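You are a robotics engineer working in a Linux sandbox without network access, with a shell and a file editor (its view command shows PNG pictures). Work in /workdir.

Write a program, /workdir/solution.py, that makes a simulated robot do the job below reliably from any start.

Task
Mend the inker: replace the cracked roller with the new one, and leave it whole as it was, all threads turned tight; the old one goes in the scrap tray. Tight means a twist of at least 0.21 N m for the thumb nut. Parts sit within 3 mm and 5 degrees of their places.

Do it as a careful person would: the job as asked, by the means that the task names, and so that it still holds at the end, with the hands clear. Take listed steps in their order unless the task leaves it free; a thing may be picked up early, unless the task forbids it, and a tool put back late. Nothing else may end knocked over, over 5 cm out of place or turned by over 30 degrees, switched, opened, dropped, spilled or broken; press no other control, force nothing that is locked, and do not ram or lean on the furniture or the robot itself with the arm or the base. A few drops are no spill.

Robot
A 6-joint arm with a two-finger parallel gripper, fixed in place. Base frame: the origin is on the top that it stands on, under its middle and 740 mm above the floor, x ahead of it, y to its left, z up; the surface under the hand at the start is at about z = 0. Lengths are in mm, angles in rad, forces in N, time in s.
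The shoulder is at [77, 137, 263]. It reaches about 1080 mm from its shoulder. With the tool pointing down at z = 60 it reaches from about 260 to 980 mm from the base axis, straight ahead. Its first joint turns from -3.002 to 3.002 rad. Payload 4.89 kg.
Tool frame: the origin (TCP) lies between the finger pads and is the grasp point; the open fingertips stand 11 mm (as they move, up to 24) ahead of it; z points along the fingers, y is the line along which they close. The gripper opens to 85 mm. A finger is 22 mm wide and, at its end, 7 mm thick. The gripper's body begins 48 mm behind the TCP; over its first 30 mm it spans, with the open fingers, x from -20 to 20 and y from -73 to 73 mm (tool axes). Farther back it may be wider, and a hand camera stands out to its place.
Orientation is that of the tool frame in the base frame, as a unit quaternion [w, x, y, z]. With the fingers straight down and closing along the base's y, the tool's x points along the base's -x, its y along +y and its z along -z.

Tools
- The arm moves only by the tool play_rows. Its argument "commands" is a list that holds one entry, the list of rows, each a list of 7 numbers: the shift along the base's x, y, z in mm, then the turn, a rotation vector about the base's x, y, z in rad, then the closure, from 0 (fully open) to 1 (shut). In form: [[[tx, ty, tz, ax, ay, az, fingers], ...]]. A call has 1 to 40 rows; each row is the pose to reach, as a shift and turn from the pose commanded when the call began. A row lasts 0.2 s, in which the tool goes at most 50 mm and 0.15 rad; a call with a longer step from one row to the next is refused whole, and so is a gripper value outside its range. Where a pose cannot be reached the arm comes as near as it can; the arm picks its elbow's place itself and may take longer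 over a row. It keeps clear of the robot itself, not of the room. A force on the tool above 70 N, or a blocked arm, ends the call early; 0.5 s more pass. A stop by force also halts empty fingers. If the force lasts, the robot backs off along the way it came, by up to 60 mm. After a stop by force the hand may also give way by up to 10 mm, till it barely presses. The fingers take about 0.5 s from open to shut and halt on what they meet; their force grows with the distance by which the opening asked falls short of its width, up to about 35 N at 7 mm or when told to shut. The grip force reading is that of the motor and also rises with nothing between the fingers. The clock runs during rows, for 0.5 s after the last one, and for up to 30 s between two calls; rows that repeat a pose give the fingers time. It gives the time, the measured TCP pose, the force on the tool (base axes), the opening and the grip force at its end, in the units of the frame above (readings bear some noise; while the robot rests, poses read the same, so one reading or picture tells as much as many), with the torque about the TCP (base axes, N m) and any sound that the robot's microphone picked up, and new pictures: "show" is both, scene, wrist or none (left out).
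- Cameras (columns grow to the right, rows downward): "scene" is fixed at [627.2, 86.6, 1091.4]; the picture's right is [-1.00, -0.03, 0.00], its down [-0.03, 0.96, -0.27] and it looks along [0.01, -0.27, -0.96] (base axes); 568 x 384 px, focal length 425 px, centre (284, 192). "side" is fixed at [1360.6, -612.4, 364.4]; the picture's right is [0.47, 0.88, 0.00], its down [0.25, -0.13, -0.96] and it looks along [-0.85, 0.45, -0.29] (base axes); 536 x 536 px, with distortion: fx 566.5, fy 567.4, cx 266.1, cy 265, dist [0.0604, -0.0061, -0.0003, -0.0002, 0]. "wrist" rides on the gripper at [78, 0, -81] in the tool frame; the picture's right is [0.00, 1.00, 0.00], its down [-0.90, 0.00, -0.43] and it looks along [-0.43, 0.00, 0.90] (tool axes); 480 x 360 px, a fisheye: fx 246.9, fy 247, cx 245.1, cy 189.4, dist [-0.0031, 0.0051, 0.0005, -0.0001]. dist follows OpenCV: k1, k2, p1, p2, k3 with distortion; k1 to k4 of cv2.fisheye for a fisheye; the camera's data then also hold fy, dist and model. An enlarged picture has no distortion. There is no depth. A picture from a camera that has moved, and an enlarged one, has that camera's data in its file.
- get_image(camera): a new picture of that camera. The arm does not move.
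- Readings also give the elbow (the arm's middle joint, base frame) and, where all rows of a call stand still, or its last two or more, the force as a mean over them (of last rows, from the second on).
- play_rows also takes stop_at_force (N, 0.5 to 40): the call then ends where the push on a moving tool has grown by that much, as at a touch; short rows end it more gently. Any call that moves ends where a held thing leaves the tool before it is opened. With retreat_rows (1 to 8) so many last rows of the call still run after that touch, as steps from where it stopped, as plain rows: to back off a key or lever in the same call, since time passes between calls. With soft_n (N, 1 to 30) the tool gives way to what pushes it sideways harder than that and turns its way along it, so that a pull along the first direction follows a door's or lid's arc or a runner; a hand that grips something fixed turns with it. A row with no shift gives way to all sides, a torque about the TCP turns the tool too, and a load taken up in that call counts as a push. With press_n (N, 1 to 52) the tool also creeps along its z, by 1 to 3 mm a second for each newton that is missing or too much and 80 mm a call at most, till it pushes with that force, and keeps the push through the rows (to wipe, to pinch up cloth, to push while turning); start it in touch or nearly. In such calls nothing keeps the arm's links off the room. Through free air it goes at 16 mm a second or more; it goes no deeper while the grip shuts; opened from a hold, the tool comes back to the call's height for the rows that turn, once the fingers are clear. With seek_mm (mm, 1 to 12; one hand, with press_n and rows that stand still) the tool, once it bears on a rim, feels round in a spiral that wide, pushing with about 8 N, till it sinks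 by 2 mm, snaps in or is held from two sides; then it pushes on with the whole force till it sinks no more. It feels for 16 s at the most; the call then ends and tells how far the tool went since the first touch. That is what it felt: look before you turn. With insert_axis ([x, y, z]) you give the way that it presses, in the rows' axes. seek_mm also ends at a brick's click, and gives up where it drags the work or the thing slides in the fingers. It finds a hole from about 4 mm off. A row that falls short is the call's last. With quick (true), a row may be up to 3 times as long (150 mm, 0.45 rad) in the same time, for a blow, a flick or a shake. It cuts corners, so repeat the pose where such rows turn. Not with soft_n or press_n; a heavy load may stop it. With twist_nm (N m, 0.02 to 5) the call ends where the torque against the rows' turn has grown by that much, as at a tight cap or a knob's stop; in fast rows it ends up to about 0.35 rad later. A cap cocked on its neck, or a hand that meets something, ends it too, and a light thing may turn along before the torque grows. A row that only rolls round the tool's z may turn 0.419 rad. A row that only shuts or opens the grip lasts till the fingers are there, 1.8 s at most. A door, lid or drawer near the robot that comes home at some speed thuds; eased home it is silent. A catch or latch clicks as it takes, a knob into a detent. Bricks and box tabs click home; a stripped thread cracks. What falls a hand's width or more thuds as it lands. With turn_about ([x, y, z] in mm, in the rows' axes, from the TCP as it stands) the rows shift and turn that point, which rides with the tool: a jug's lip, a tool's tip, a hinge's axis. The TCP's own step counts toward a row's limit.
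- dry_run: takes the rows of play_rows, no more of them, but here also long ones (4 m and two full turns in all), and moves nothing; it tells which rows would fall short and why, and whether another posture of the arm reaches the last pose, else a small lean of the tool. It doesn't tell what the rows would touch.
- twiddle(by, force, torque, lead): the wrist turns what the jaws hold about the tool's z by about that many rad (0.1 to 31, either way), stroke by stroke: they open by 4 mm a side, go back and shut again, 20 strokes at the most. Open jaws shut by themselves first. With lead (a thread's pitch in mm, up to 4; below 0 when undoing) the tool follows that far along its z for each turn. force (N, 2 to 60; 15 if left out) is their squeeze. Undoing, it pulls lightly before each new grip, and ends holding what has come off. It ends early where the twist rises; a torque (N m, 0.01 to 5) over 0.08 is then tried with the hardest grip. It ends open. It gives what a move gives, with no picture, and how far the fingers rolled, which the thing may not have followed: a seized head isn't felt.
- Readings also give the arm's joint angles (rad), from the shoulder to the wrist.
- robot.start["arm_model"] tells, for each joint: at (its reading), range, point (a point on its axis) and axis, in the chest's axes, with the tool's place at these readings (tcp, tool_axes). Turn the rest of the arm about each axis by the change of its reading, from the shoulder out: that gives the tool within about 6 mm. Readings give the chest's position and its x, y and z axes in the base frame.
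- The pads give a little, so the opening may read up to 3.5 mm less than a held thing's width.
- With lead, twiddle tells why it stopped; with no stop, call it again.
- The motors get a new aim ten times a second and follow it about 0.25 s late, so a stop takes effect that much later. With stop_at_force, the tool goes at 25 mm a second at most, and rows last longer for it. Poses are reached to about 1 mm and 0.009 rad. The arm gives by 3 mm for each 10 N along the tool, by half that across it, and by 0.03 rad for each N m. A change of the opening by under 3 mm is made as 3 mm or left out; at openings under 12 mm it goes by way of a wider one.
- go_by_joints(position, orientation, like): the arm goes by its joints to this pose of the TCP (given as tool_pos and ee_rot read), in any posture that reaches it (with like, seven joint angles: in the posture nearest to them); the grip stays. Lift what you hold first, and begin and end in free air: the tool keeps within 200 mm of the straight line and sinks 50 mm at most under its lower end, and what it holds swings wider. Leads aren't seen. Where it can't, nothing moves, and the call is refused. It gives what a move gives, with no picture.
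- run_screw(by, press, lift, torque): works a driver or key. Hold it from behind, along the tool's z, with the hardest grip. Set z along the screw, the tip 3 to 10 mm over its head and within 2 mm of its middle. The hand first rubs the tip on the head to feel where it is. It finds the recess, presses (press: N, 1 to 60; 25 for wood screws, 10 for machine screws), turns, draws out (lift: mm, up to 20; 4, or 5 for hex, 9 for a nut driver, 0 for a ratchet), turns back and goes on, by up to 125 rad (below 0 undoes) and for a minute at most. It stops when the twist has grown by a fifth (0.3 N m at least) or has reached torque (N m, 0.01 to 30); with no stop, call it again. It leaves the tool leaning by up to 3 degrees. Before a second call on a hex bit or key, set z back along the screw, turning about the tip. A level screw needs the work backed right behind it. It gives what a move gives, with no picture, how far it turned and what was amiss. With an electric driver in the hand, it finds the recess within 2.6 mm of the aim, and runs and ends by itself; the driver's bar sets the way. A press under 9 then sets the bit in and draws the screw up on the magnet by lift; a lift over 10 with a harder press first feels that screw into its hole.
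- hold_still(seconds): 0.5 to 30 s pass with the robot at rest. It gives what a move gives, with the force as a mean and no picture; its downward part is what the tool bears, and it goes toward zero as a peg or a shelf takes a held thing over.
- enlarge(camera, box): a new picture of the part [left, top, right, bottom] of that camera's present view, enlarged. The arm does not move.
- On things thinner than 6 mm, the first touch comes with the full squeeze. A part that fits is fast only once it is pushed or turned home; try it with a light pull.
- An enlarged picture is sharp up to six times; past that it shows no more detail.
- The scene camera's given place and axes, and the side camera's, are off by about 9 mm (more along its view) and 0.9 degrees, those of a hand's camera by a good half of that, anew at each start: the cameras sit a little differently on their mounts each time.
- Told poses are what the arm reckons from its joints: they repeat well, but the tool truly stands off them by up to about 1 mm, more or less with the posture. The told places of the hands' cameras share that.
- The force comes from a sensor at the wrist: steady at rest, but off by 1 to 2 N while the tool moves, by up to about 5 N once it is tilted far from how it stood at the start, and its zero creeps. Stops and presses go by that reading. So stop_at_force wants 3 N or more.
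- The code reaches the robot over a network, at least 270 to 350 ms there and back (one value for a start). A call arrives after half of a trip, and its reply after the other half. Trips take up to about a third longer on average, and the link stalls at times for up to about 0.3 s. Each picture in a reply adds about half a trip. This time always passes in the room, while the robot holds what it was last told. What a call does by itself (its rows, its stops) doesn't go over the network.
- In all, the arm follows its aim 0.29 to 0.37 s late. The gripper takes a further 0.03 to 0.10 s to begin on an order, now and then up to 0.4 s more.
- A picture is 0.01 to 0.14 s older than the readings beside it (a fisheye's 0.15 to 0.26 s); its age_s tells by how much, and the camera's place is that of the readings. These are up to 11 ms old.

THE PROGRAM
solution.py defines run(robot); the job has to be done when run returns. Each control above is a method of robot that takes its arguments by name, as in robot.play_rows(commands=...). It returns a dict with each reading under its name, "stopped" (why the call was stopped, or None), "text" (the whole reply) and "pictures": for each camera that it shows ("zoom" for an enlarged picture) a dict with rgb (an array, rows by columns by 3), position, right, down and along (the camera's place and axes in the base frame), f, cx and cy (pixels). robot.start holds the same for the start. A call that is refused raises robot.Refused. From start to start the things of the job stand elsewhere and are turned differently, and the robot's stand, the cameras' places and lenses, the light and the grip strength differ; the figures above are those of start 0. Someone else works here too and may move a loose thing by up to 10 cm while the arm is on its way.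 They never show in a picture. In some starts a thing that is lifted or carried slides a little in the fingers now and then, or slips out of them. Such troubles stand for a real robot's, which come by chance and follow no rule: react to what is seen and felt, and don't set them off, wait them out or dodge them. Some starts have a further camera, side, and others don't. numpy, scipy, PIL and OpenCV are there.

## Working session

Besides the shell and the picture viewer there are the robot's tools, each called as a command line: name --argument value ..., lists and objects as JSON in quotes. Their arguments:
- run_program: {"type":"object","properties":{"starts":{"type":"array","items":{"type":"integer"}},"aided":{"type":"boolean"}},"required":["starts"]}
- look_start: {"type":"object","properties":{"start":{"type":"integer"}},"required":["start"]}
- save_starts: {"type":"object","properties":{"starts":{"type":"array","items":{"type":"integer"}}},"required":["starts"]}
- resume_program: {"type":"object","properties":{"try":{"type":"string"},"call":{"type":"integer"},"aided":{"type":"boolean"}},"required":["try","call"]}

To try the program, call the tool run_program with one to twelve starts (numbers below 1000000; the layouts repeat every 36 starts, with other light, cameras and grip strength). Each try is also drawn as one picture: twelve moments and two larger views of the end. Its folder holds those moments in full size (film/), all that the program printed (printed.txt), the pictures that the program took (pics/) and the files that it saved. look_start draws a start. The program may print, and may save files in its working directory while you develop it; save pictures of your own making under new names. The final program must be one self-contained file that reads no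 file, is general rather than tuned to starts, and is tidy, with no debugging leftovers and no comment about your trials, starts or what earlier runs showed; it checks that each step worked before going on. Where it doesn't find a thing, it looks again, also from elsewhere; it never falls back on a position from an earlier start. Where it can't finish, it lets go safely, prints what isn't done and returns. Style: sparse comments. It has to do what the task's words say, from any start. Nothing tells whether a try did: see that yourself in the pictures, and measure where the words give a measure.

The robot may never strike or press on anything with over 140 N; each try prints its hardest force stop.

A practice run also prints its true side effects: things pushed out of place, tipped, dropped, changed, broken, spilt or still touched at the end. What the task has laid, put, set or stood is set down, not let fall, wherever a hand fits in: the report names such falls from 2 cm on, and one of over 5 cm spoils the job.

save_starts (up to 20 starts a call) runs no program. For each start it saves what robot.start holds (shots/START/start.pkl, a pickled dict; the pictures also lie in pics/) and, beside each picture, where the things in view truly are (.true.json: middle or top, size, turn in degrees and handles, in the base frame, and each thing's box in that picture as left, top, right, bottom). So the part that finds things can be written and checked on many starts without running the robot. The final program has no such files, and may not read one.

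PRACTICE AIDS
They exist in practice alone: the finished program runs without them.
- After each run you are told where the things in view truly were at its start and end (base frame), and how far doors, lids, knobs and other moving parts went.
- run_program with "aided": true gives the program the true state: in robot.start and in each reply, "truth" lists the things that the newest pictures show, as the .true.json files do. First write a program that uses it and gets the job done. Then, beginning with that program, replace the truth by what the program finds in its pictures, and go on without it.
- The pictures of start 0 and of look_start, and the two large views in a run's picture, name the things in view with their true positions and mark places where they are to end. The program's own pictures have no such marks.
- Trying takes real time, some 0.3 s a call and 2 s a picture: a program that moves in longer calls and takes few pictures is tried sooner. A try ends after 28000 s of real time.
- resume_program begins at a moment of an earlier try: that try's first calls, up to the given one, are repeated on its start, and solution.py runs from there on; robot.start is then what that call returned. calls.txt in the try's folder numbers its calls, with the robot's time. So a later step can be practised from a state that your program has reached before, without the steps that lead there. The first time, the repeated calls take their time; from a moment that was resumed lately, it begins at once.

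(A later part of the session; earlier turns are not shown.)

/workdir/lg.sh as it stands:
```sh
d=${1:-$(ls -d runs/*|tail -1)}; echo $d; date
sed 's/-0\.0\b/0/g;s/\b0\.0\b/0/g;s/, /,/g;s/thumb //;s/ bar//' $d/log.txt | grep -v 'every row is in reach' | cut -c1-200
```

```bash
cd /workdir; sh lg.sh
```

```text
runs/012_start3
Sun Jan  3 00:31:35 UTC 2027
[13] calib 0 0.76 (438.1,-156.1,0 y44.9 p0.0 r0.0) (0.5,3.0,5.0 y0.2 p0.3 r-0.2)
[15] survey scrap tray 0.65 (623.2,-413.6,15.0 y134.7 p0.0 r0.0)
[15] survey cradle 0.57 (200.3,125.9,4.0 y114.8 p0.0 r0.0)
[15] survey new roller 0.49 (286.3,137.9,24.5 y47.9 p-4.6 r-0.1)
[15] == first nut park
[28] pull -5.07 [3.42,1.71,-4.61] [552.7,-176.7,115.8] 26.0
[36] pull -4.97 [0.09,-0.62,-5.26] [552.6,-177.0,117.0] 27.6
[51] pull -4.11 [1.91,3.62,-3.72] [552.6,-176.4,118.0] 27.2
[67] pull -5.76 [3.61,1.75,-5.13] [552.9,-177.3,119.1] 26.0
[73] pull -5.55 [3.0,2.51,-5.22] [553.2,-177.0,119.9] 27.6
[79] pull -5.64 [3.66,2.71,-5.26] [553.0,-177.0,120.5] 27.2
[85] pull -0.63 [-0.22,0.08,-0.09] [552.7,-177.4,124.1] 26.0
[87] grip first nut [1.27,1.2,1.3] 0.84 (0,0,-19.9 y0 p0.1 r0.0) ERR [0.4,-0.5,1.0] y23 t0
[88]   ! dry_run would fall short: row 24,25,26,27,28,29,30,31,32,33,34,35,36,37,38,39 (row 24: joint 6 at its end (1 is at the shoulder); short by 1.0 mm and 2.897 rad; another posture of the arm rea
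[89] park first nut (120.0,-150.0,6.5 y180.0 p0.0 r0.0)
[91] grip first nut [1.47,1.54,1.55] 0.79 (-3.6,0.1,-23.9 y0.0 p-3.6 r0.2) ERR [2.4,2.0,-3.9] y23 t0
[97] sight first nut 0.6 1.0 (626.9,-180.2,4.6 y-135.2 p-1.5 r0.7) moved (3.2,-0.3,-0.6 y0.0 p-1.4 r0.4) ERR [-0.1,-0.2,-2.4] y23 t0
[97] == second nut park
[105] pull -5.79 [-1.43,2.58,-5.1] [417.2,-40.9,116.3] 26.0
[120] pull -5.75 [0.3,-0.3,-5.36] [417.0,-41.1,117.0] 27.6
[128] pull -6.96 [3.95,1.96,-6.4] [416.9,-41.1,117.7] 27.2
[143] pull -6.21 [0.54,-1.59,-5.32] [416.9,-40.8,118.8] 26.0
[153] pull -6.0 [0.43,-1.55,-5.44] [417.0,-40.9,119.6] 27.6
[159] pull -5.67 [0.47,-0.48,-5.69] [417.1,-41.1,120.5] 27.2
[165] pull -0.29 [-0.61,0.09,0.07] [417.6,-41.2,123.4] 26.0
[167] grip second nut [1.48,0.95,0.95] 0.87 (-0.7,0,-21.1 y0.0 p-0.7 r0.2) ERR [-0.5,0.2,-0.8] y24 t0
[168] park second nut (136.0,150.0,6.5 y-90.0 p0.0 r0.0)
[169]   ! play_rows heard: thud | stopped in row 5: the held thing left the tool; the commanded pose is now the measured one
[169] LOST second nut (428.6,46.1,146.4 y-45.0 p0.6 r-0.1)
[171] == second nut park
[174] sight second nut 0.68 0.81 (424.8,20.8,3.3 y-4.6 p-1.2 r0.7) moved (15.7,-20.6,-3.2 y40.4 p-1.2 r0.7) 
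[175] plan second nut (0,0,21.6 y0.0 p0.0 r0.0) 41.4
[178] sight second nut 0.58 0.74 (424.9,20.9,3.4 y-45.0 p-1.4 r-0.4) moved (0,0.1,0.2 y0.0 p0 r-0.1) 
[183] closed 0 26.0 [-0.69,0.04,2.03] (425.0,21.1,24.4 y-45.0 p-1.4 r0.1)
[185] grip second nut [1.14,1.12,1.18] 0.68 (-1.5,0,-22.7 y0 p-0.9 r-0.3) ERR [-1.4,1.1,-5.2] y67 t180
[186] park second nut (136.0,150.0,6.5 y-90.0 p0.0 r0.0)
[188] grip second nut [1.28,1.31,1.17] 0.71 (-2.2,0.2,-23.6 y0 p-1.5 r-0.5) ERR [-1.5,2.0,-5.4] y67 t178
[194] sight second nut 0.6 0.83 (429.2,44.3,2.4 y-64.7 p-1.5 r-1.0) moved (1.7,-1.2,-2.1 y-19.7 p-1.2 r-1.0) ERR [-0.8,-0.7,-4.6] y47 t180
[197] survey scrap tray 0.66 (627.5,-418.3,15.0 y134.4 p0.0 r0.0)
[197] survey cradle 0.57 (200.2,125.4,4.0 y115.1 p0.0 r0.0)
[197] survey new roller 0.48 (286.5,138.7,24.5 y47.9 p-4.6 r-0.1)
[197] == finger guard park
[198] plan finger guard (0,0,19.3 y0.0 p0.0 r0.0) 36.0
[203] closed 0 22.0 [-0.49,0.06,1.15] (484.5,-109.2,104.4 y135.1 p0.2 r-0.1)
[205] grip finger guard [1.74,1.71,1.71] 0.93 (-0.7,0,-18.6 y-0.1 p-0.3 r-0.1) ERR [-0.1,0.1,0.4] y-0 t0
[206] park finger guard (160.0,-10.0,3.0 y90.0 p0.0 r0.0)
[208] grip finger guard [1.73,1.73,1.73] 0.95 (-0.5,0,-18.6 y-0.1 p-0.3 r-0.1) ERR [0.3,0.1,-0.1] y-0 t0
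[215] sight finger guard 0.89 1.0 (558.1,-51.0,2.7 y135.0 p0.1 r0.1) moved (0.2,0.7,-3.0 y0 p0.1 r0.1) ERR [0.1,0,-0.3] y-0 t0
[215] == first keeper park
[216] plan first keeper (-23.0,0,18.0 y0.0 p0.0 r0.0) 30.0
[222] closed 0 16.0 [-0.42,0.05,0.56] (490.0,-240.5,94.4 y44.8 p-0.2 r0.2)
[224] grip first keeper [1.46,1.45,1.45] 0.82 (23.3,0.1,-16.3 y0.1 p0.0 r0.2) ERR [-0.1,-0.9,-0.2] y90 t0
[225] park first keeper (64.0,-250.0,4.5 y90.0 p0.0 r0.0)
[227] grip first keeper [1.47,1.46,1.46] 0.84 (23.1,0,-15.8 y0.1 p0.6 r0.1) ERR [0.5,-0.9,0] y90 t1
[234] sight first keeper 0.76 0.97 (659.6,-287.9,2.5 y134.7 p-1.3 r-0.2) moved (0.8,0.3,-6.0 y-0.7 p-1.6 r-0.1) ERR [-0.4,0.1,-1.5] y90 t0
[234] == second keeper park
[235] plan second keeper (-23.0,0,18.0 y0.0 p0.0 r0.0) 30.0
[240] closed 0 16.0 [-1.26,0.27,0.91] (354.3,-104.5,94.6 y44.7 p-0.1 r0.2)
[241]   ! play_rows stopped in row 6: the held thing left the tool; the commanded pose is now the measured one
[241] LOST second keeper (354.6,-104.7,111.6 y44.7 p-0.1 r0.3)
[243] == second keeper park
[246] sight second keeper 0.71 1.0 (370.5,-89.1,77.4 y44.9 p-0.8 r-0.2) moved (-0.6,-0.8,-1.1 y0 p-0.8 r-0.2) ERR [-0.5,-1.1,-0.6] y90 t0
[247] plan second keeper (-23.0,0,18.0 y0.0 p0.0 r0.0) 30.0
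[250] sight second keeper 0.64 0.98 (370.6,-89.0,77.9 y44.8 p-0.4 r-0.5) moved (0.1,0,0.5 y0 p0.4 r-0.3) ERR [-0.4,-1.0,-0.1] y90 t0
[253] closed 0 16.0 [-1.83,1.54,1.49] (354.4,-104.5,94.5 y44.8 p-0.7 r0.5)
[255] grip second keeper [1.48,1.42,1.5] 0.81 (23.2,-0.1,-16.4 y0.1 p0.3 r-0.1) ERR [-0.3,-0.7,0.1] y90 t0
[256] park second keeper (112.0,200.0,4.5 y0 p0.0 r0.0)
[258] grip second keeper [1.51,1.52,1.51] 0.84 (23.0,-0.1,-15.6 y0.1 p1.0 r0.1) ERR [0.3,-0.8,0.5] y90 t1
[265] sight second keeper 0.72 0.97 (375.5,64.9,2.5 y45.2 p-1.2 r-0.2) moved (0,0.4,-6.3 y0.2 p-1.6 r-0.2) ERR [0.5,-0.1,-1.5] y-90 t0
[265] == copper rider park
[266] plan copper rider (0,0,23.6 y0.0 p0.0 r0.0) 44.0
[275] closed 1.54 29.5 [-0.99,0.51,1.95] (438.5,-155.5,83.3 y135.0 p0.1 r0.2)
[277] grip copper rider [1.57,1.57,1.57] 0.8 (-0.7,-0.1,-22.5 y0 p0.4 r0) ERR [-0.2,-1.1,-0.2] y-0 t0
[278] park copper rider (208.0,0,15.0 y90.0 p0.0 r0.0)
[280] grip copper rider [1.48,1.48,1.48] 0.85 (-0.5,0.2,-21.1 y0.3 p1.5 r0) ERR [0,-0.3,1.7] y0 t1
[287] sight copper rider 0.9 0.81 (585.6,-10.0,12.3 y134.9 p-1.2 r0.2) moved (-0.3,0,-5.9 y-0.2 p-1.7 r0.0) ERR [0.6,-1.0,-2.7] y-0 t0
[287] == cracked roller scrap
[288] plan cracked roller (0,0,14.0 y0.0 p0.0 r0.0) 52.0
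[303] closed 0 37.7 [-0.88,0.87,2.31] (459.5,-135.5,54.3 y135.0 p-0.4 r0.2)
[305] grip cracked roller [1.27,1.28,1.53] 0.85 (0.1,-0.1,-11.5 y0.1 p0.5 r0) ERR [-0.1,-1.2,1.0] y-0 t0
[307] grip cracked roller [1.44,1.44,1.44] 0.77 (2.0,-0.1,-11.5 y0.1 p0.8 r0) ERR [-0.6,1.0,1.3] y-0 t0
[309] sight scrap tray 0.31 0.69 (620.1,-409.1,14.3 y134.7 p0.1 r0.0) moved (11.8,-1.1,-0.7 y0.3 p0.1 r0.0) ERR [-1.9,0.9,-0.7] y-0 t0
[311] grip cracked roller [1.44,1.43,1.43] 0.77 (2.0,-0.1,-11.5 y0.1 p0.8 r0) ERR [-0.9,1.0,0.7] y-0 t1
[317] sight cracked roller 0.62 0.86 (620.4,-410.7,23.0 y134.4 p0.3 r0.2) moved (-1.7,0.9,-1.2 y-0.1 p0 r0) ERR [-0.6,-0.7,0] y-1 t0
[317] == new roller insert
[320] sight new roller 0.73 0.82 (289.3,139.7,24.3 y49.0 p-5.8 r0.0) moved (2.6,-1.4,0 y1.1 p-1.2 r0.0) ERR [0.3,0.7,-0.7] y-0 t5
[321] plan new roller (0,0,14.0 y0.0 p0.0 r0.0) 52.0
[324] sight new roller 0.75 0.83 (289.3,139.7,24.0 y49.0 p-5.7 r0.0) moved (0.1,0,-0.3 y0.0 p0.0 r0) ERR [0.3,0.7,-1.0] y-0 t5
[330] closed 0 37.7 [-0.88,0.06,3.91] (290.1,140.7,36.9 y48.9 p-5.9 r-0.1)
[332] grip new roller [1.33,1.35,1.35] 0.78 (0,-0.1,-11.6 y0.1 p1.4 r0) ERR [0.5,0.1,-0.3] y0 t5
[334] grip new roller [1.32,1.32,1.32] 0.81 (0.1,0,-11.4 y0.1 p1.6 r0.0) ERR [-0.5,0.1,0.6] y0 t2
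[336] grip new roller [1.35,1.53,1.36] 0.81 (-1.8,0,-11.5 y0.1 p1.7 r0) ERR [-0.1,-0.5,0.4] y0 t2
[349] grip new roller [1.57,1.58,1.58] 0.8 (-1.8,0,-11.5 y0.1 p1.7 r0.0) ERR [-0.2,-0.8,0.2] y0 t2
[349] insert new roller 0 left 0.63 spare 0 [[0.04,-0.32,0.12],[0.31,-0.05,0.2]] [-2.0,0,2.8]
[353] sight new roller 0.94 0.86 (458.6,-135.3,41.5 y135.0 p0.0 r0.2) moved (0.5,-0.1,-0.6 y-0.1 p0.1 r0.0) ERR [0.6,-0.3,-0.5] y-0 t0
[353] == copper rider insert
[356] sight copper rider 0.92 0.87 (585.6,-10.3,12.2 y135.0 p-1.5 r0.0) moved (-0.2,0.2,-0.2 y0.1 p-0.3 r0.0) ERR [0.6,-1.3,-2.8] y-0 t0
[357] plan copper rider (0,0,18.9 y0.0 p0.0 r0.0) 44.0
[360] sight copper rider 0.92 0.82 (585.6,-10.1,12.6 y134.9 p-1.3 r0) moved (0.1,-0.1,0.4 y0 p0.2 r0.0) ERR [0.6,-1.1,-2.4] y-0 t0
[363] closed 0 29.5 [-0.74,-0.17,1.11] (586.1,-10.3,30.6 y134.9 p-1.5 r0.3)
[365] grip copper rider [1.63,1.63,1.63] 0.84 (1.1,-0.1,-15.6 y0.0 p1.7 r0) ERR [0.4,-0.4,0] y-0 t1
[367] grip copper rider [1.7,1.71,1.69] 0.87 (1.1,0,-15.2 y0.0 p2.0 r0.0) ERR [0.3,-0.2,-0.1] y-0 t1
[369] grip copper rider [1.62,1.63,1.63] 0.83 (1.1,0,-15.1 y0 p2.0 r0.0) ERR [0,-1.0,0.3] y0 t1
[373] grip copper rider [1.48,1.48,1.48] 0.86 (1.1,0,-15.2 y0.0 p1.9 r0.0) ERR [0.4,-1.0,0.1] y-0 t1
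[373] insert copper rider 0 left 6.8 spare 8 [[0.28,0.12,6.88],[0.22,0.06,6.75]] [-0.9,0.1,-2.6]
[378] sight copper rider 0.46 0.82 (438.3,-155.8,60.7 y134.9 p0.7 r-0.1) moved (0.3,0.3,-7.2 y0.0 p0.7 r0) ERR [0.3,-0.8,0.7] y-0 t0
[378] == second keeper insert
[381] sight second keeper 0.75 0.97 (375.2,64.6,1.8 y45.2 p-1.5 r-0.3) moved (-0.5,0,-0.7 y0.0 p-0.4 r-0.1) ERR [0.2,-0.4,-2.2] y-90 t0
[382] plan second keeper (-23.0,0,23.0 y0.0 p0.0 r0.0) 30.0
[385] sight second keeper 0.69 0.98 (375.4,64.7,3.2 y45.2 p-0.7 r-0.7) moved (0.2,-0.1,1.4 y0 p0.8 r-0.4) ERR [0.4,-0.3,-0.8] y-90 t0
[388] closed 0 16.0 [-1.25,0.56,4.81] (359.7,48.7,24.6 y45.2 p-0.8 r0.9)
[390] grip second keeper [1.5,1.47,1.47] 0.88 (23.1,-0.2,-20.3 y-0.1 p0.5 r0.3) ERR [-0.3,-0.8,-0.2] y-90 t0
[391]   ! play_rows stopped in row 7: the held thing left the tool; the commanded pose is now the measured one
[391] LOST second keeper (356.9,-20.0,144.0 y45.2 p-0.3 r0.6)
[393] == second keeper insert
[396] sight second keeper 0.4 0.11 (371.4,18.3,11.3 y37.9 p3.4 r0.1) moved (14.4,17.2,0.5 y-7.2 p-0.2 r-0.4) ERR [3.4,-13.7,7.3] y83 t0
[400] hunt second keeper 0 0.72 (506.4,-223.9,72.1 y43.4 p0.2 r41.5) ERR [-153.6,64.1,68.1] y-2 t0
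[403] sight second keeper 0.38 0.56 (505.3,-221.4,79.4 y44.7 p3.6 r36.7) moved (0.9,6.7,3.7 y3.3 p1.7 r-4.7) ERR [-154.7,66.6,75.4] y-0 t0
[407] hunt second keeper 1 0.75 (658.2,-285.7,13.3 y133.9 p4.1 r7.3) ERR [-1.8,2.3,9.3] y89 t0
[407] hunt second keeper 1 0.67 (613.3,-406.2,40.6 y134.8 p2.8 r-4.3) ERR [-46.7,-118.2,36.6] y90 t0
[410] sight second keeper 0.38 0.36 (617.9,-407.8,41.5 y125.7 p1.8 r-3.8) moved (-4.4,-2.2,0.9 y-9.0 p-1.7 r0.0) ERR [-42.1,-119.8,37.5] y81 t0
[414] hunt second keeper 2 0.68 (368.0,31.0,4.7 y41.8 p2.6 r16.1) ERR [0,-1.0,0.7] y87 t0
[417] sight second keeper 0.75 0.97 (367.2,31.8,2.1 y45.0 p-1.1 r4.2) moved (-0.1,0.4,-2.8 y2.1 p-4.4 r-11.8) ERR [-0.8,-0.2,-1.9] y90 t0
[418] plan second keeper (-23.0,0,23.0 y0.0 p0.0 r0.0) 30.0
[421] sight second keeper 0.71 0.98 (367.4,31.9,2.9 y45.0 p-0.8 r2.8) moved (0.2,0,0.8 y0.0 p0.3 r-1.4) ERR [-0.6,-0.1,-1.1] y90 t0
[428] closed 0 16.0 [-0.78,0.59,2.52] (352.2,15.2,25.0 y45.1 p-0.7 r-2.4)
[430] grip second keeper [1.48,1.48,1.48] 0.88 (23.0,0.1,-20.8 y0.1 p0.3 r0) ERR [0.2,-0.5,-1.0] y-90 t0
[432] grip second keeper [1.54,1.54,1.54] 0.87 (23.0,0.1,-20.9 y0.1 p0.1 r-0.3) ERR [0.3,0,0.1] y90 t2
[434] grip second keeper [1.5,1.39,1.39] 0.86 (23.0,0.1,-21.0 y0.1 p0.1 r-0.5) ERR [-0.6,0,-0.2] y90 t2
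[449] grip second keeper [1.5,1.51,1.23] 0.89 (23.1,-0.1,-19.6 y0 p3.1 r-0.4) ERR [0.4,-0.2,-0.9] y90 t4
[449] insert second keeper 0 left 3.52 spare 0 [[0.12,-0.38,8.85],[-0.02,0.1,0.28]] [-0.5,0.7,0.8]
[451] grip second keeper [1.58,1.41,1.6] 0.92 (23.1,-0.1,-19.7 y-0.1 p3.2 r-0.4) ERR [-0.3,0,-0.8] y90 t4
[464] grip second keeper [1.48,1.28,1.25] 0.88 (23.0,-0.1,-19.6 y0.1 p3.0 r-0.4) ERR [-0.2,-0.2,-0.6] y90 t0
[464] insert second keeper 1 left -0.53 spare 0 [[0.54,-0.19,-0.6],[0.32,0.04,0.46]] [-0.9,0.1,1.2]
[468] sight second keeper 0.65 0.99 (371.0,-88.4,77.5 y44.7 p-1.2 r-0.3) moved (0,-0.3,-0.9 y-0.1 p-0.8 r0) ERR [0,-0.4,-0.5] y90 t0
[468] == first keeper insert
[471] sight first keeper 0.81 0.97 (660.0,-288.1,0.9 y134.7 p-2.1 r-0.4) moved (-0.4,-0.1,-1.6 y0.0 p-0.8 r-0.2) ERR [0,-0.1,-3.1] y90 t0
[472] plan first keeper (-23.0,0,23.0 y0.0 p0.0 r0.0) 30.0
[475] sight first keeper 0.73 0.97 (659.8,-287.9,2.9 y134.7 p-1.1 r-0.8) moved (0.1,-0.1,2.0 y0.0 p1.0 r-0.4) ERR [-0.2,0.1,-1.1] y90 t0
[481] closed 0 16.0 [-0.92,-0.14,1.04] (675.4,-303.8,25.0 y134.6 p-0.9 r0.8)
[483] grip first keeper [1.4,1.38,1.41] 0.86 (22.6,0,-20.6 y0.1 p0.4 r0.0) ERR [0,0.1,-0.6] y90 t0
[485] grip first keeper [1.56,1.55,1.54] 0.89 (22.5,-0.1,-20.5 y0.0 p0.6 r0.1) ERR [-0.2,-0.4,0] y-90 t1
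[487] grip first keeper [1.5,1.3,1.5] 0.86 (22.5,0,-20.6 y0 p0.6 r0.1) ERR [-0.6,-0.6,-0.7] y90 t1
[500] grip first keeper [1.52,1.32,1.37] 0.84 (22.6,0,-21.2 y0 p0 r0.1) ERR [0.2,-0.7,-1.0] y90 t1
[500] insert first keeper 0 left -0.34 spare 0 [[0.43,-0.82,-1.48],[0.17,-0.54,0.54]] [-0.7,0.3,0.7]
[504] sight first keeper 0.68 0.99 (505.9,-224.6,77.0 y44.8 p-1.4 r0.0) moved (-0.1,0.3,-1.0 y0.0 p-0.6 r0.1) ERR [-0.1,-0.6,-1.0] y90 t0
[504] == first keeper insert
[507] sight first keeper 0.71 0.97 (506.0,-225.0,77.2 y44.8 p-1.1 r0.1) moved (-0.2,-0.4,0.2 y-0.1 p0.2 r0.1) ERR [0,-1.0,-0.8] y90 t0
[508] plan first keeper (-23.0,0,18.0 y0.0 p0.0 r0.0) 30.0
[511] sight first keeper 0.65 0.96 (506.1,-225.0,77.4 y44.8 p-1.0 r0.1) moved (0,0,0.2 y0.0 p0.1 r0.0) ERR [0.1,-1.0,-0.6] y90 t0
[522] closed 0 16.0 [-1.63,0.69,1.31] (489.9,-240.6,94.7 y44.8 p-1.1 r-0.4)
[524] grip first keeper [1.46,1.36,1.46] 0.82 (23.3,0,-16.6 y0.1 p0.4 r-0.3) ERR [0.1,-0.7,-0.9] y90 t0
[526] grip first keeper [1.53,1.52,1.52] 0.83 (23.2,0,-16.0 y0.1 p1.0 r-0.3) ERR [-0.4,-0.3,-0.1] y90 t0
[528] grip first keeper [1.51,1.44,1.51] 0.84 (23.2,0,-16.0 y0.0 p0.9 r-0.3) ERR [-0.4,-0.3,-0.6] y90 t0
[541] grip first keeper [1.52,1.52,1.51] 0.78 (23.3,0,-16.6 y0.0 p0.4 r-0.3) ERR [0.1,-0.4,-0.2] y90 t0
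[541] insert first keeper 0 left 0.07 spare 0 [[0.28,-0.49,-1.87],[0.03,-0.21,0.56]] [-0.4,-0.2,0.7]
[545] sight first keeper 0.66 0.99 (505.9,-224.6,77.0 y44.8 p-1.4 r0) moved (-0.2,-0.1,-0.9 y0.0 p-0.5 r0.1) ERR [-0.1,-0.6,-1.0] y90 t0
[545] == first keeper insert
[548] sight first keeper 0.71 0.99 (505.7,-224.7,77.1 y44.7 p-1.0 r0.0) moved (-0.2,0.1,0.2 y0 p0.4 r0.1) ERR [-0.3,-0.7,-0.9] y90 t0
[549] plan first keeper (-23.0,0,18.0 y0.0 p0.0 r0.0) 30.0
[552] sight first keeper 0.62 0.98 (505.8,-224.7,77.4 y44.8 p-0.9 r-0.1) moved (0.1,-0.1,0.3 y0.0 p0.1 r-0.1) ERR [-0.2,-0.7,-0.6] y90 t0
[555] closed 0 16.0 [-1.64,1.01,0.7] (489.9,-240.8,94.1 y44.9 p-0.8 r-0.2)
[557] grip first keeper [1.48,1.36,1.48] 0.85 (23.4,0,-16.1 y0.1 p0.2 r-0.2) ERR [0,-0.4,-1.0] y90 t0
[559] grip first keeper [1.54,1.38,1.38] 0.84 (23.3,0,-16.1 y0.1 p0.2 r-0.1) ERR [-0.2,-0.4,-1.0] y90 t1
[561] grip first keeper [1.52,1.42,1.51] 0.84 (23.3,0,-16.0 y0.0 p0.3 r0.0) ERR [0.1,-0.4,-0.6] y90 t1
[574] grip first keeper [1.5,1.51,1.5] 0.79 (23.5,0,-16.3 y0.0 p0 r0.1) ERR [-0.2,-0.3,-1.2] y90 t0
[574] insert first keeper 0 left -0.31 spare 0 [[-0.04,-0.34,-1.61],[-0.23,-0.14,0.12]] [-0.1,-0.1,1.0]
[578] sight first keeper 0.68 0.99 (505.8,-224.1,77.2 y44.8 p-1.3 r0.3) moved (0.2,0.2,-0.6 y0 p-0.6 r0) ERR [-0.2,-0.1,-0.8] y90 t0
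[578] == first keeper insert
[581] sight first keeper 0.72 0.99 (505.5,-224.6,77.2 y44.7 p-1.1 r0.2) moved (-0.5,-0.2,0 y-0.1 p0.2 r-0.2) ERR [-0.5,-0.6,-0.8] y90 t0
[582] plan first keeper (-23.0,0,18.0 y0.0 p0.0 r0.0) 30.0
[585] sight first keeper 0.66 0.95 (505.5,-224.4,77.8 y44.8 p-0.5 r0.6) moved (0.1,0.1,0.6 y0.0 p0.5 r0.4) ERR [-0.5,-0.4,-0.2] y90 t0
[589] closed 0 16.0 [-1.74,-0.08,0.29] (490.0,-240.7,94.2 y44.9 p-0.3 r-0.5)
[591] grip first keeper [1.49,1.43,1.38] 0.85 (23.2,0.1,-15.9 y0.0 p0.1 r-0.1) ERR [-0.4,-0.1,0] y90 t0
[593] grip first keeper [1.52,1.53,1.52] 0.83 (23.2,0,-16.0 y0.1 p0.1 r-0.2) ERR [0.3,-1.0,-0.1] y90 t0
[595] grip first keeper [1.53,1.54,1.56] 0.81 (23.1,0,-15.8 y0.0 p0.3 r-0.3) ERR [0.2,-0.5,-0.4] y90 t1
[598] grip first keeper [1.47,1.47,1.46] 0.77 (23.3,0,-16.6 y0.0 p-0.5 r-0.2) ERR [0.2,-0.3,-0.9] y90 t0
[598] insert first keeper 0 left 0.44 spare 0 [[0.37,-0.28,-1.1],[0.22,-0.12,0.33]] [-0.8,0.8,0.7]
[602] sight first keeper 0.69 0.99 (505.9,-224.4,77.3 y44.8 p-1.5 r-0.1) moved (-0.3,0.1,-0.8 y0 p-1.0 r0) ERR [-0.1,-0.4,-0.7] y90 t0
[602] == first keeper insert
[605] sight first keeper 0.71 0.99 (505.7,-224.8,77.1 y44.8 p-1.2 r-0.2) moved (-0.4,-0.2,-0.2 y0 p0.3 r-0.1) ERR [-0.3,-0.8,-0.9] y90 t0
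[606] plan first keeper (-23.0,0,18.0 y0.0 p0.0 r0.0) 30.0
[609] sight first keeper 0.66 0.98 (505.8,-224.8,77.7 y44.8 p-0.8 r-0.4) moved (0.1,0,0.6 y0 p0.4 r-0.2) ERR [-0.2,-0.8,-0.3] y90 t0
[612] closed 0 16.0 [-0.97,0.46,0.76] (489.6,-240.8,93.9 y44.9 p-0.9 r0.3)
[614] grip first keeper [1.43,1.45,1.45] 0.84 (23.6,0,-15.4 y0.1 p0.7 r-0.1) ERR [-0.6,-0.1,-0.4] y90 t0
[616] grip first keeper [1.54,1.54,1.55] 0.84 (23.6,0,-15.3 y0.1 p0.8 r-0.1) ERR [-0.6,-0.1,0.2] y90 t1
[618] grip first keeper [1.53,1.53,1.44] 0.86 (23.6,0,-15.7 y0.0 p0.4 r0) ERR [0.2,-0.5,-0.4] y90 t1
[632] grip first keeper [1.46,1.46,1.47] 0.8 (23.8,-0.1,-15.7 y0.1 p0.6 r-0.1) ERR [0,-0.3,-0.5] y-90 t1
[632] insert first keeper 0 left 13.0 spare 0 [[0.93,-0.05,13.14],[1.28,-0.41,12.83]] [-0.7,0.1,-0.5]
[634] grip first keeper [1.52,1.4,1.43] 0.84 (23.5,0,-15.1 y0.0 p1.3 r-0.1) ERR [-0.2,-0.2,-0.8] y90 t1
[647] grip first keeper [1.51,1.51,1.51] 0.79 (23.7,-0.1,-15.3 y0 p1.0 r-0.1) ERR [0.7,0,-0.1] y90 t0
[647] insert first keeper 1 left 0.66 spare 0 [[0.73,0.09,-1.25],[0.79,0.04,0.03]] [-0.6,-0.5,0.8]
[651] sight first keeper 0.64 0.98 (506.5,-224.3,77.1 y44.9 p-1.4 r-0.2) moved (-0.3,-0.1,-0.8 y0.0 p-0.9 r-0.2) ERR [-0.5,-0.3,-0.9] y90 t0
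[651] == first keeper insert
[654] sight first keeper 0.71 0.99 (506.2,-224.3,77.0 y44.9 p-0.8 r-0.4) moved (-0.3,0.3,-0.1 y0 p0.5 r-0.2) ERR [-0.8,-0.3,-1.0] y90 t0
[655] plan first keeper (-23.0,0,18.0 y0.0 p0.0 r0.0) 30.0
[658] sight first keeper 0.62 0.97 (506.3,-224.2,77.7 y44.9 p-0.4 r-0.6) moved (0.1,-0.1,0.7 y0 p0.4 r-0.2) ERR [-0.7,-0.2,-0.3] y90 t0
[664] closed 0 16.0 [-0.82,0.3,1.01] (489.8,-240.1,94.6 y45.0 p-0.4 r1.0)
[666] grip first keeper [1.4,1.4,1.4] 0.82 (23.3,0,-16.2 y0 p0.3 r0.4) ERR [0.2,-0.3,-0.2] y90 t0
[668] grip first keeper [1.49,1.5,1.49] 0.82 (23.3,-0.1,-16.2 y0.0 p0.1 r0.4) ERR [0.3,0.1,-0.6] y90 t1
[670] grip first keeper [1.47,1.47,1.48] 0.84 (23.2,-0.1,-16.1 y0.1 p0.3 r0.4) ERR [0.1,-0.2,0.1] y89 t1
[684] grip first keeper [1.47,1.32,1.47] 0.8 (23.4,0,-16.6 y0.1 p-0.1 r0.4) ERR [-0.2,-0.7,-1.0] y-90 t1
[684] insert first keeper 0 left 13.81 spare 0 [[-0.25,0.56,12.78],[0.11,0.21,14.15]] [-0.7,0.4,0.4]
[686] grip first keeper [1.52,1.52,1.52] 0.84 (23.3,0,-16.5 y0.1 p0.2 r0.4) ERR [0.1,0.2,-0.9] y-90 t1
[700] grip first keeper [1.45,1.32,1.45] 0.8 (23.5,0,-16.4 y0.1 p0.4 r0.3) ERR [-0.3,-0.5,-1.2] y90 t1
[700] insert first keeper 1 left 12.21 spare 0 [[0.84,-0.49,12.79],[0.74,-0.39,11.9]] [-0.2,0.4,-0.1]
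[702] grip first keeper [1.47,1.47,1.36] 0.82 (23.3,0,-15.7 y0.1 p1.2 r0.3) ERR [-0.2,-0.1,-0.7] y90 t1
[715] grip first keeper [1.47,1.37,1.45] 0.79 (23.3,0,-15.7 y0 p1.1 r0.3) ERR [-0.4,-0.7,-0.5] y90 t0
[715] insert first keeper 2 left 0.26 spare 0 [[0.86,0.25,-0.3],[0.57,0.54,0.27]] [-1.0,0.2,1.3]
[719] sight first keeper 0.65 0.97 (506.9,-223.7,77.2 y44.8 p-1.2 r-0.2) moved (0.2,-0.2,-1.3 y0 p-1.0 r-0.1) ERR [-0.1,-0.7,-0.8] y90 t0
[719] == first keeper insert
[722] sight first keeper 0.71 0.99 (506.6,-224.1,77.1 y44.7 p-1.0 r-0.3) moved (-0.5,-0.1,0 y0 p0.1 r-0.1) ERR [-0.4,-1.1,-0.9] y90 t0
[723] plan first keeper (-23.0,0,18.0 y0.0 p0.0 r0.0) 30.0
[726] sight first keeper 0.62 0.96 (506.7,-224.0,77.8 y44.7 p-0.7 r-0.3) moved (0.2,0,0.7 y0 p0.4 r0.0) ERR [-0.3,-1.0,-0.2] y90 t0
[729] closed 0 16.0 [-1.45,0.91,0.56] (490.9,-239.5,94.4 y44.9 p-0.7 r-0.1)
[731] grip first keeper [1.49,1.37,1.38] 0.82 (22.8,0,-16.3 y0.1 p0.3 r-0.5) ERR [0.3,-0.3,-0.2] y90 t0
[733] grip first keeper [1.52,1.52,1.54] 0.83 (22.8,0,-16.1 y0.1 p0.5 r-0.5) ERR [-0.2,-0.3,-0.6] y90 t1
[735] grip first keeper [1.48,1.38,1.48] 0.82 (22.8,-0.1,-16.1 y0.1 p0.5 r-0.5) ERR [0.1,-0.7,-0.1] y90 t1
[738] grip first keeper [1.49,1.49,1.49] 0.77 (23.0,-0.1,-16.4 y0.1 p0.2 r-0.5) ERR [0,-0.2,-0.6] y90 t1
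[738] insert first keeper 0 left 0.52 spare 0 [[0.2,-0.25,-0.35],[0.05,-0.1,0.2]] [-0.7,0.6,0.7]
[742] sight first keeper 0.66 1.0 (505.9,-224.5,77.1 y44.8 p-1.3 r0.5) moved (-0.3,-0.1,-1.3 y-0.1 p-1.1 r0.1) ERR [-0.1,-0.5,-0.9] y90 t0
[744] cpu 86.3
```

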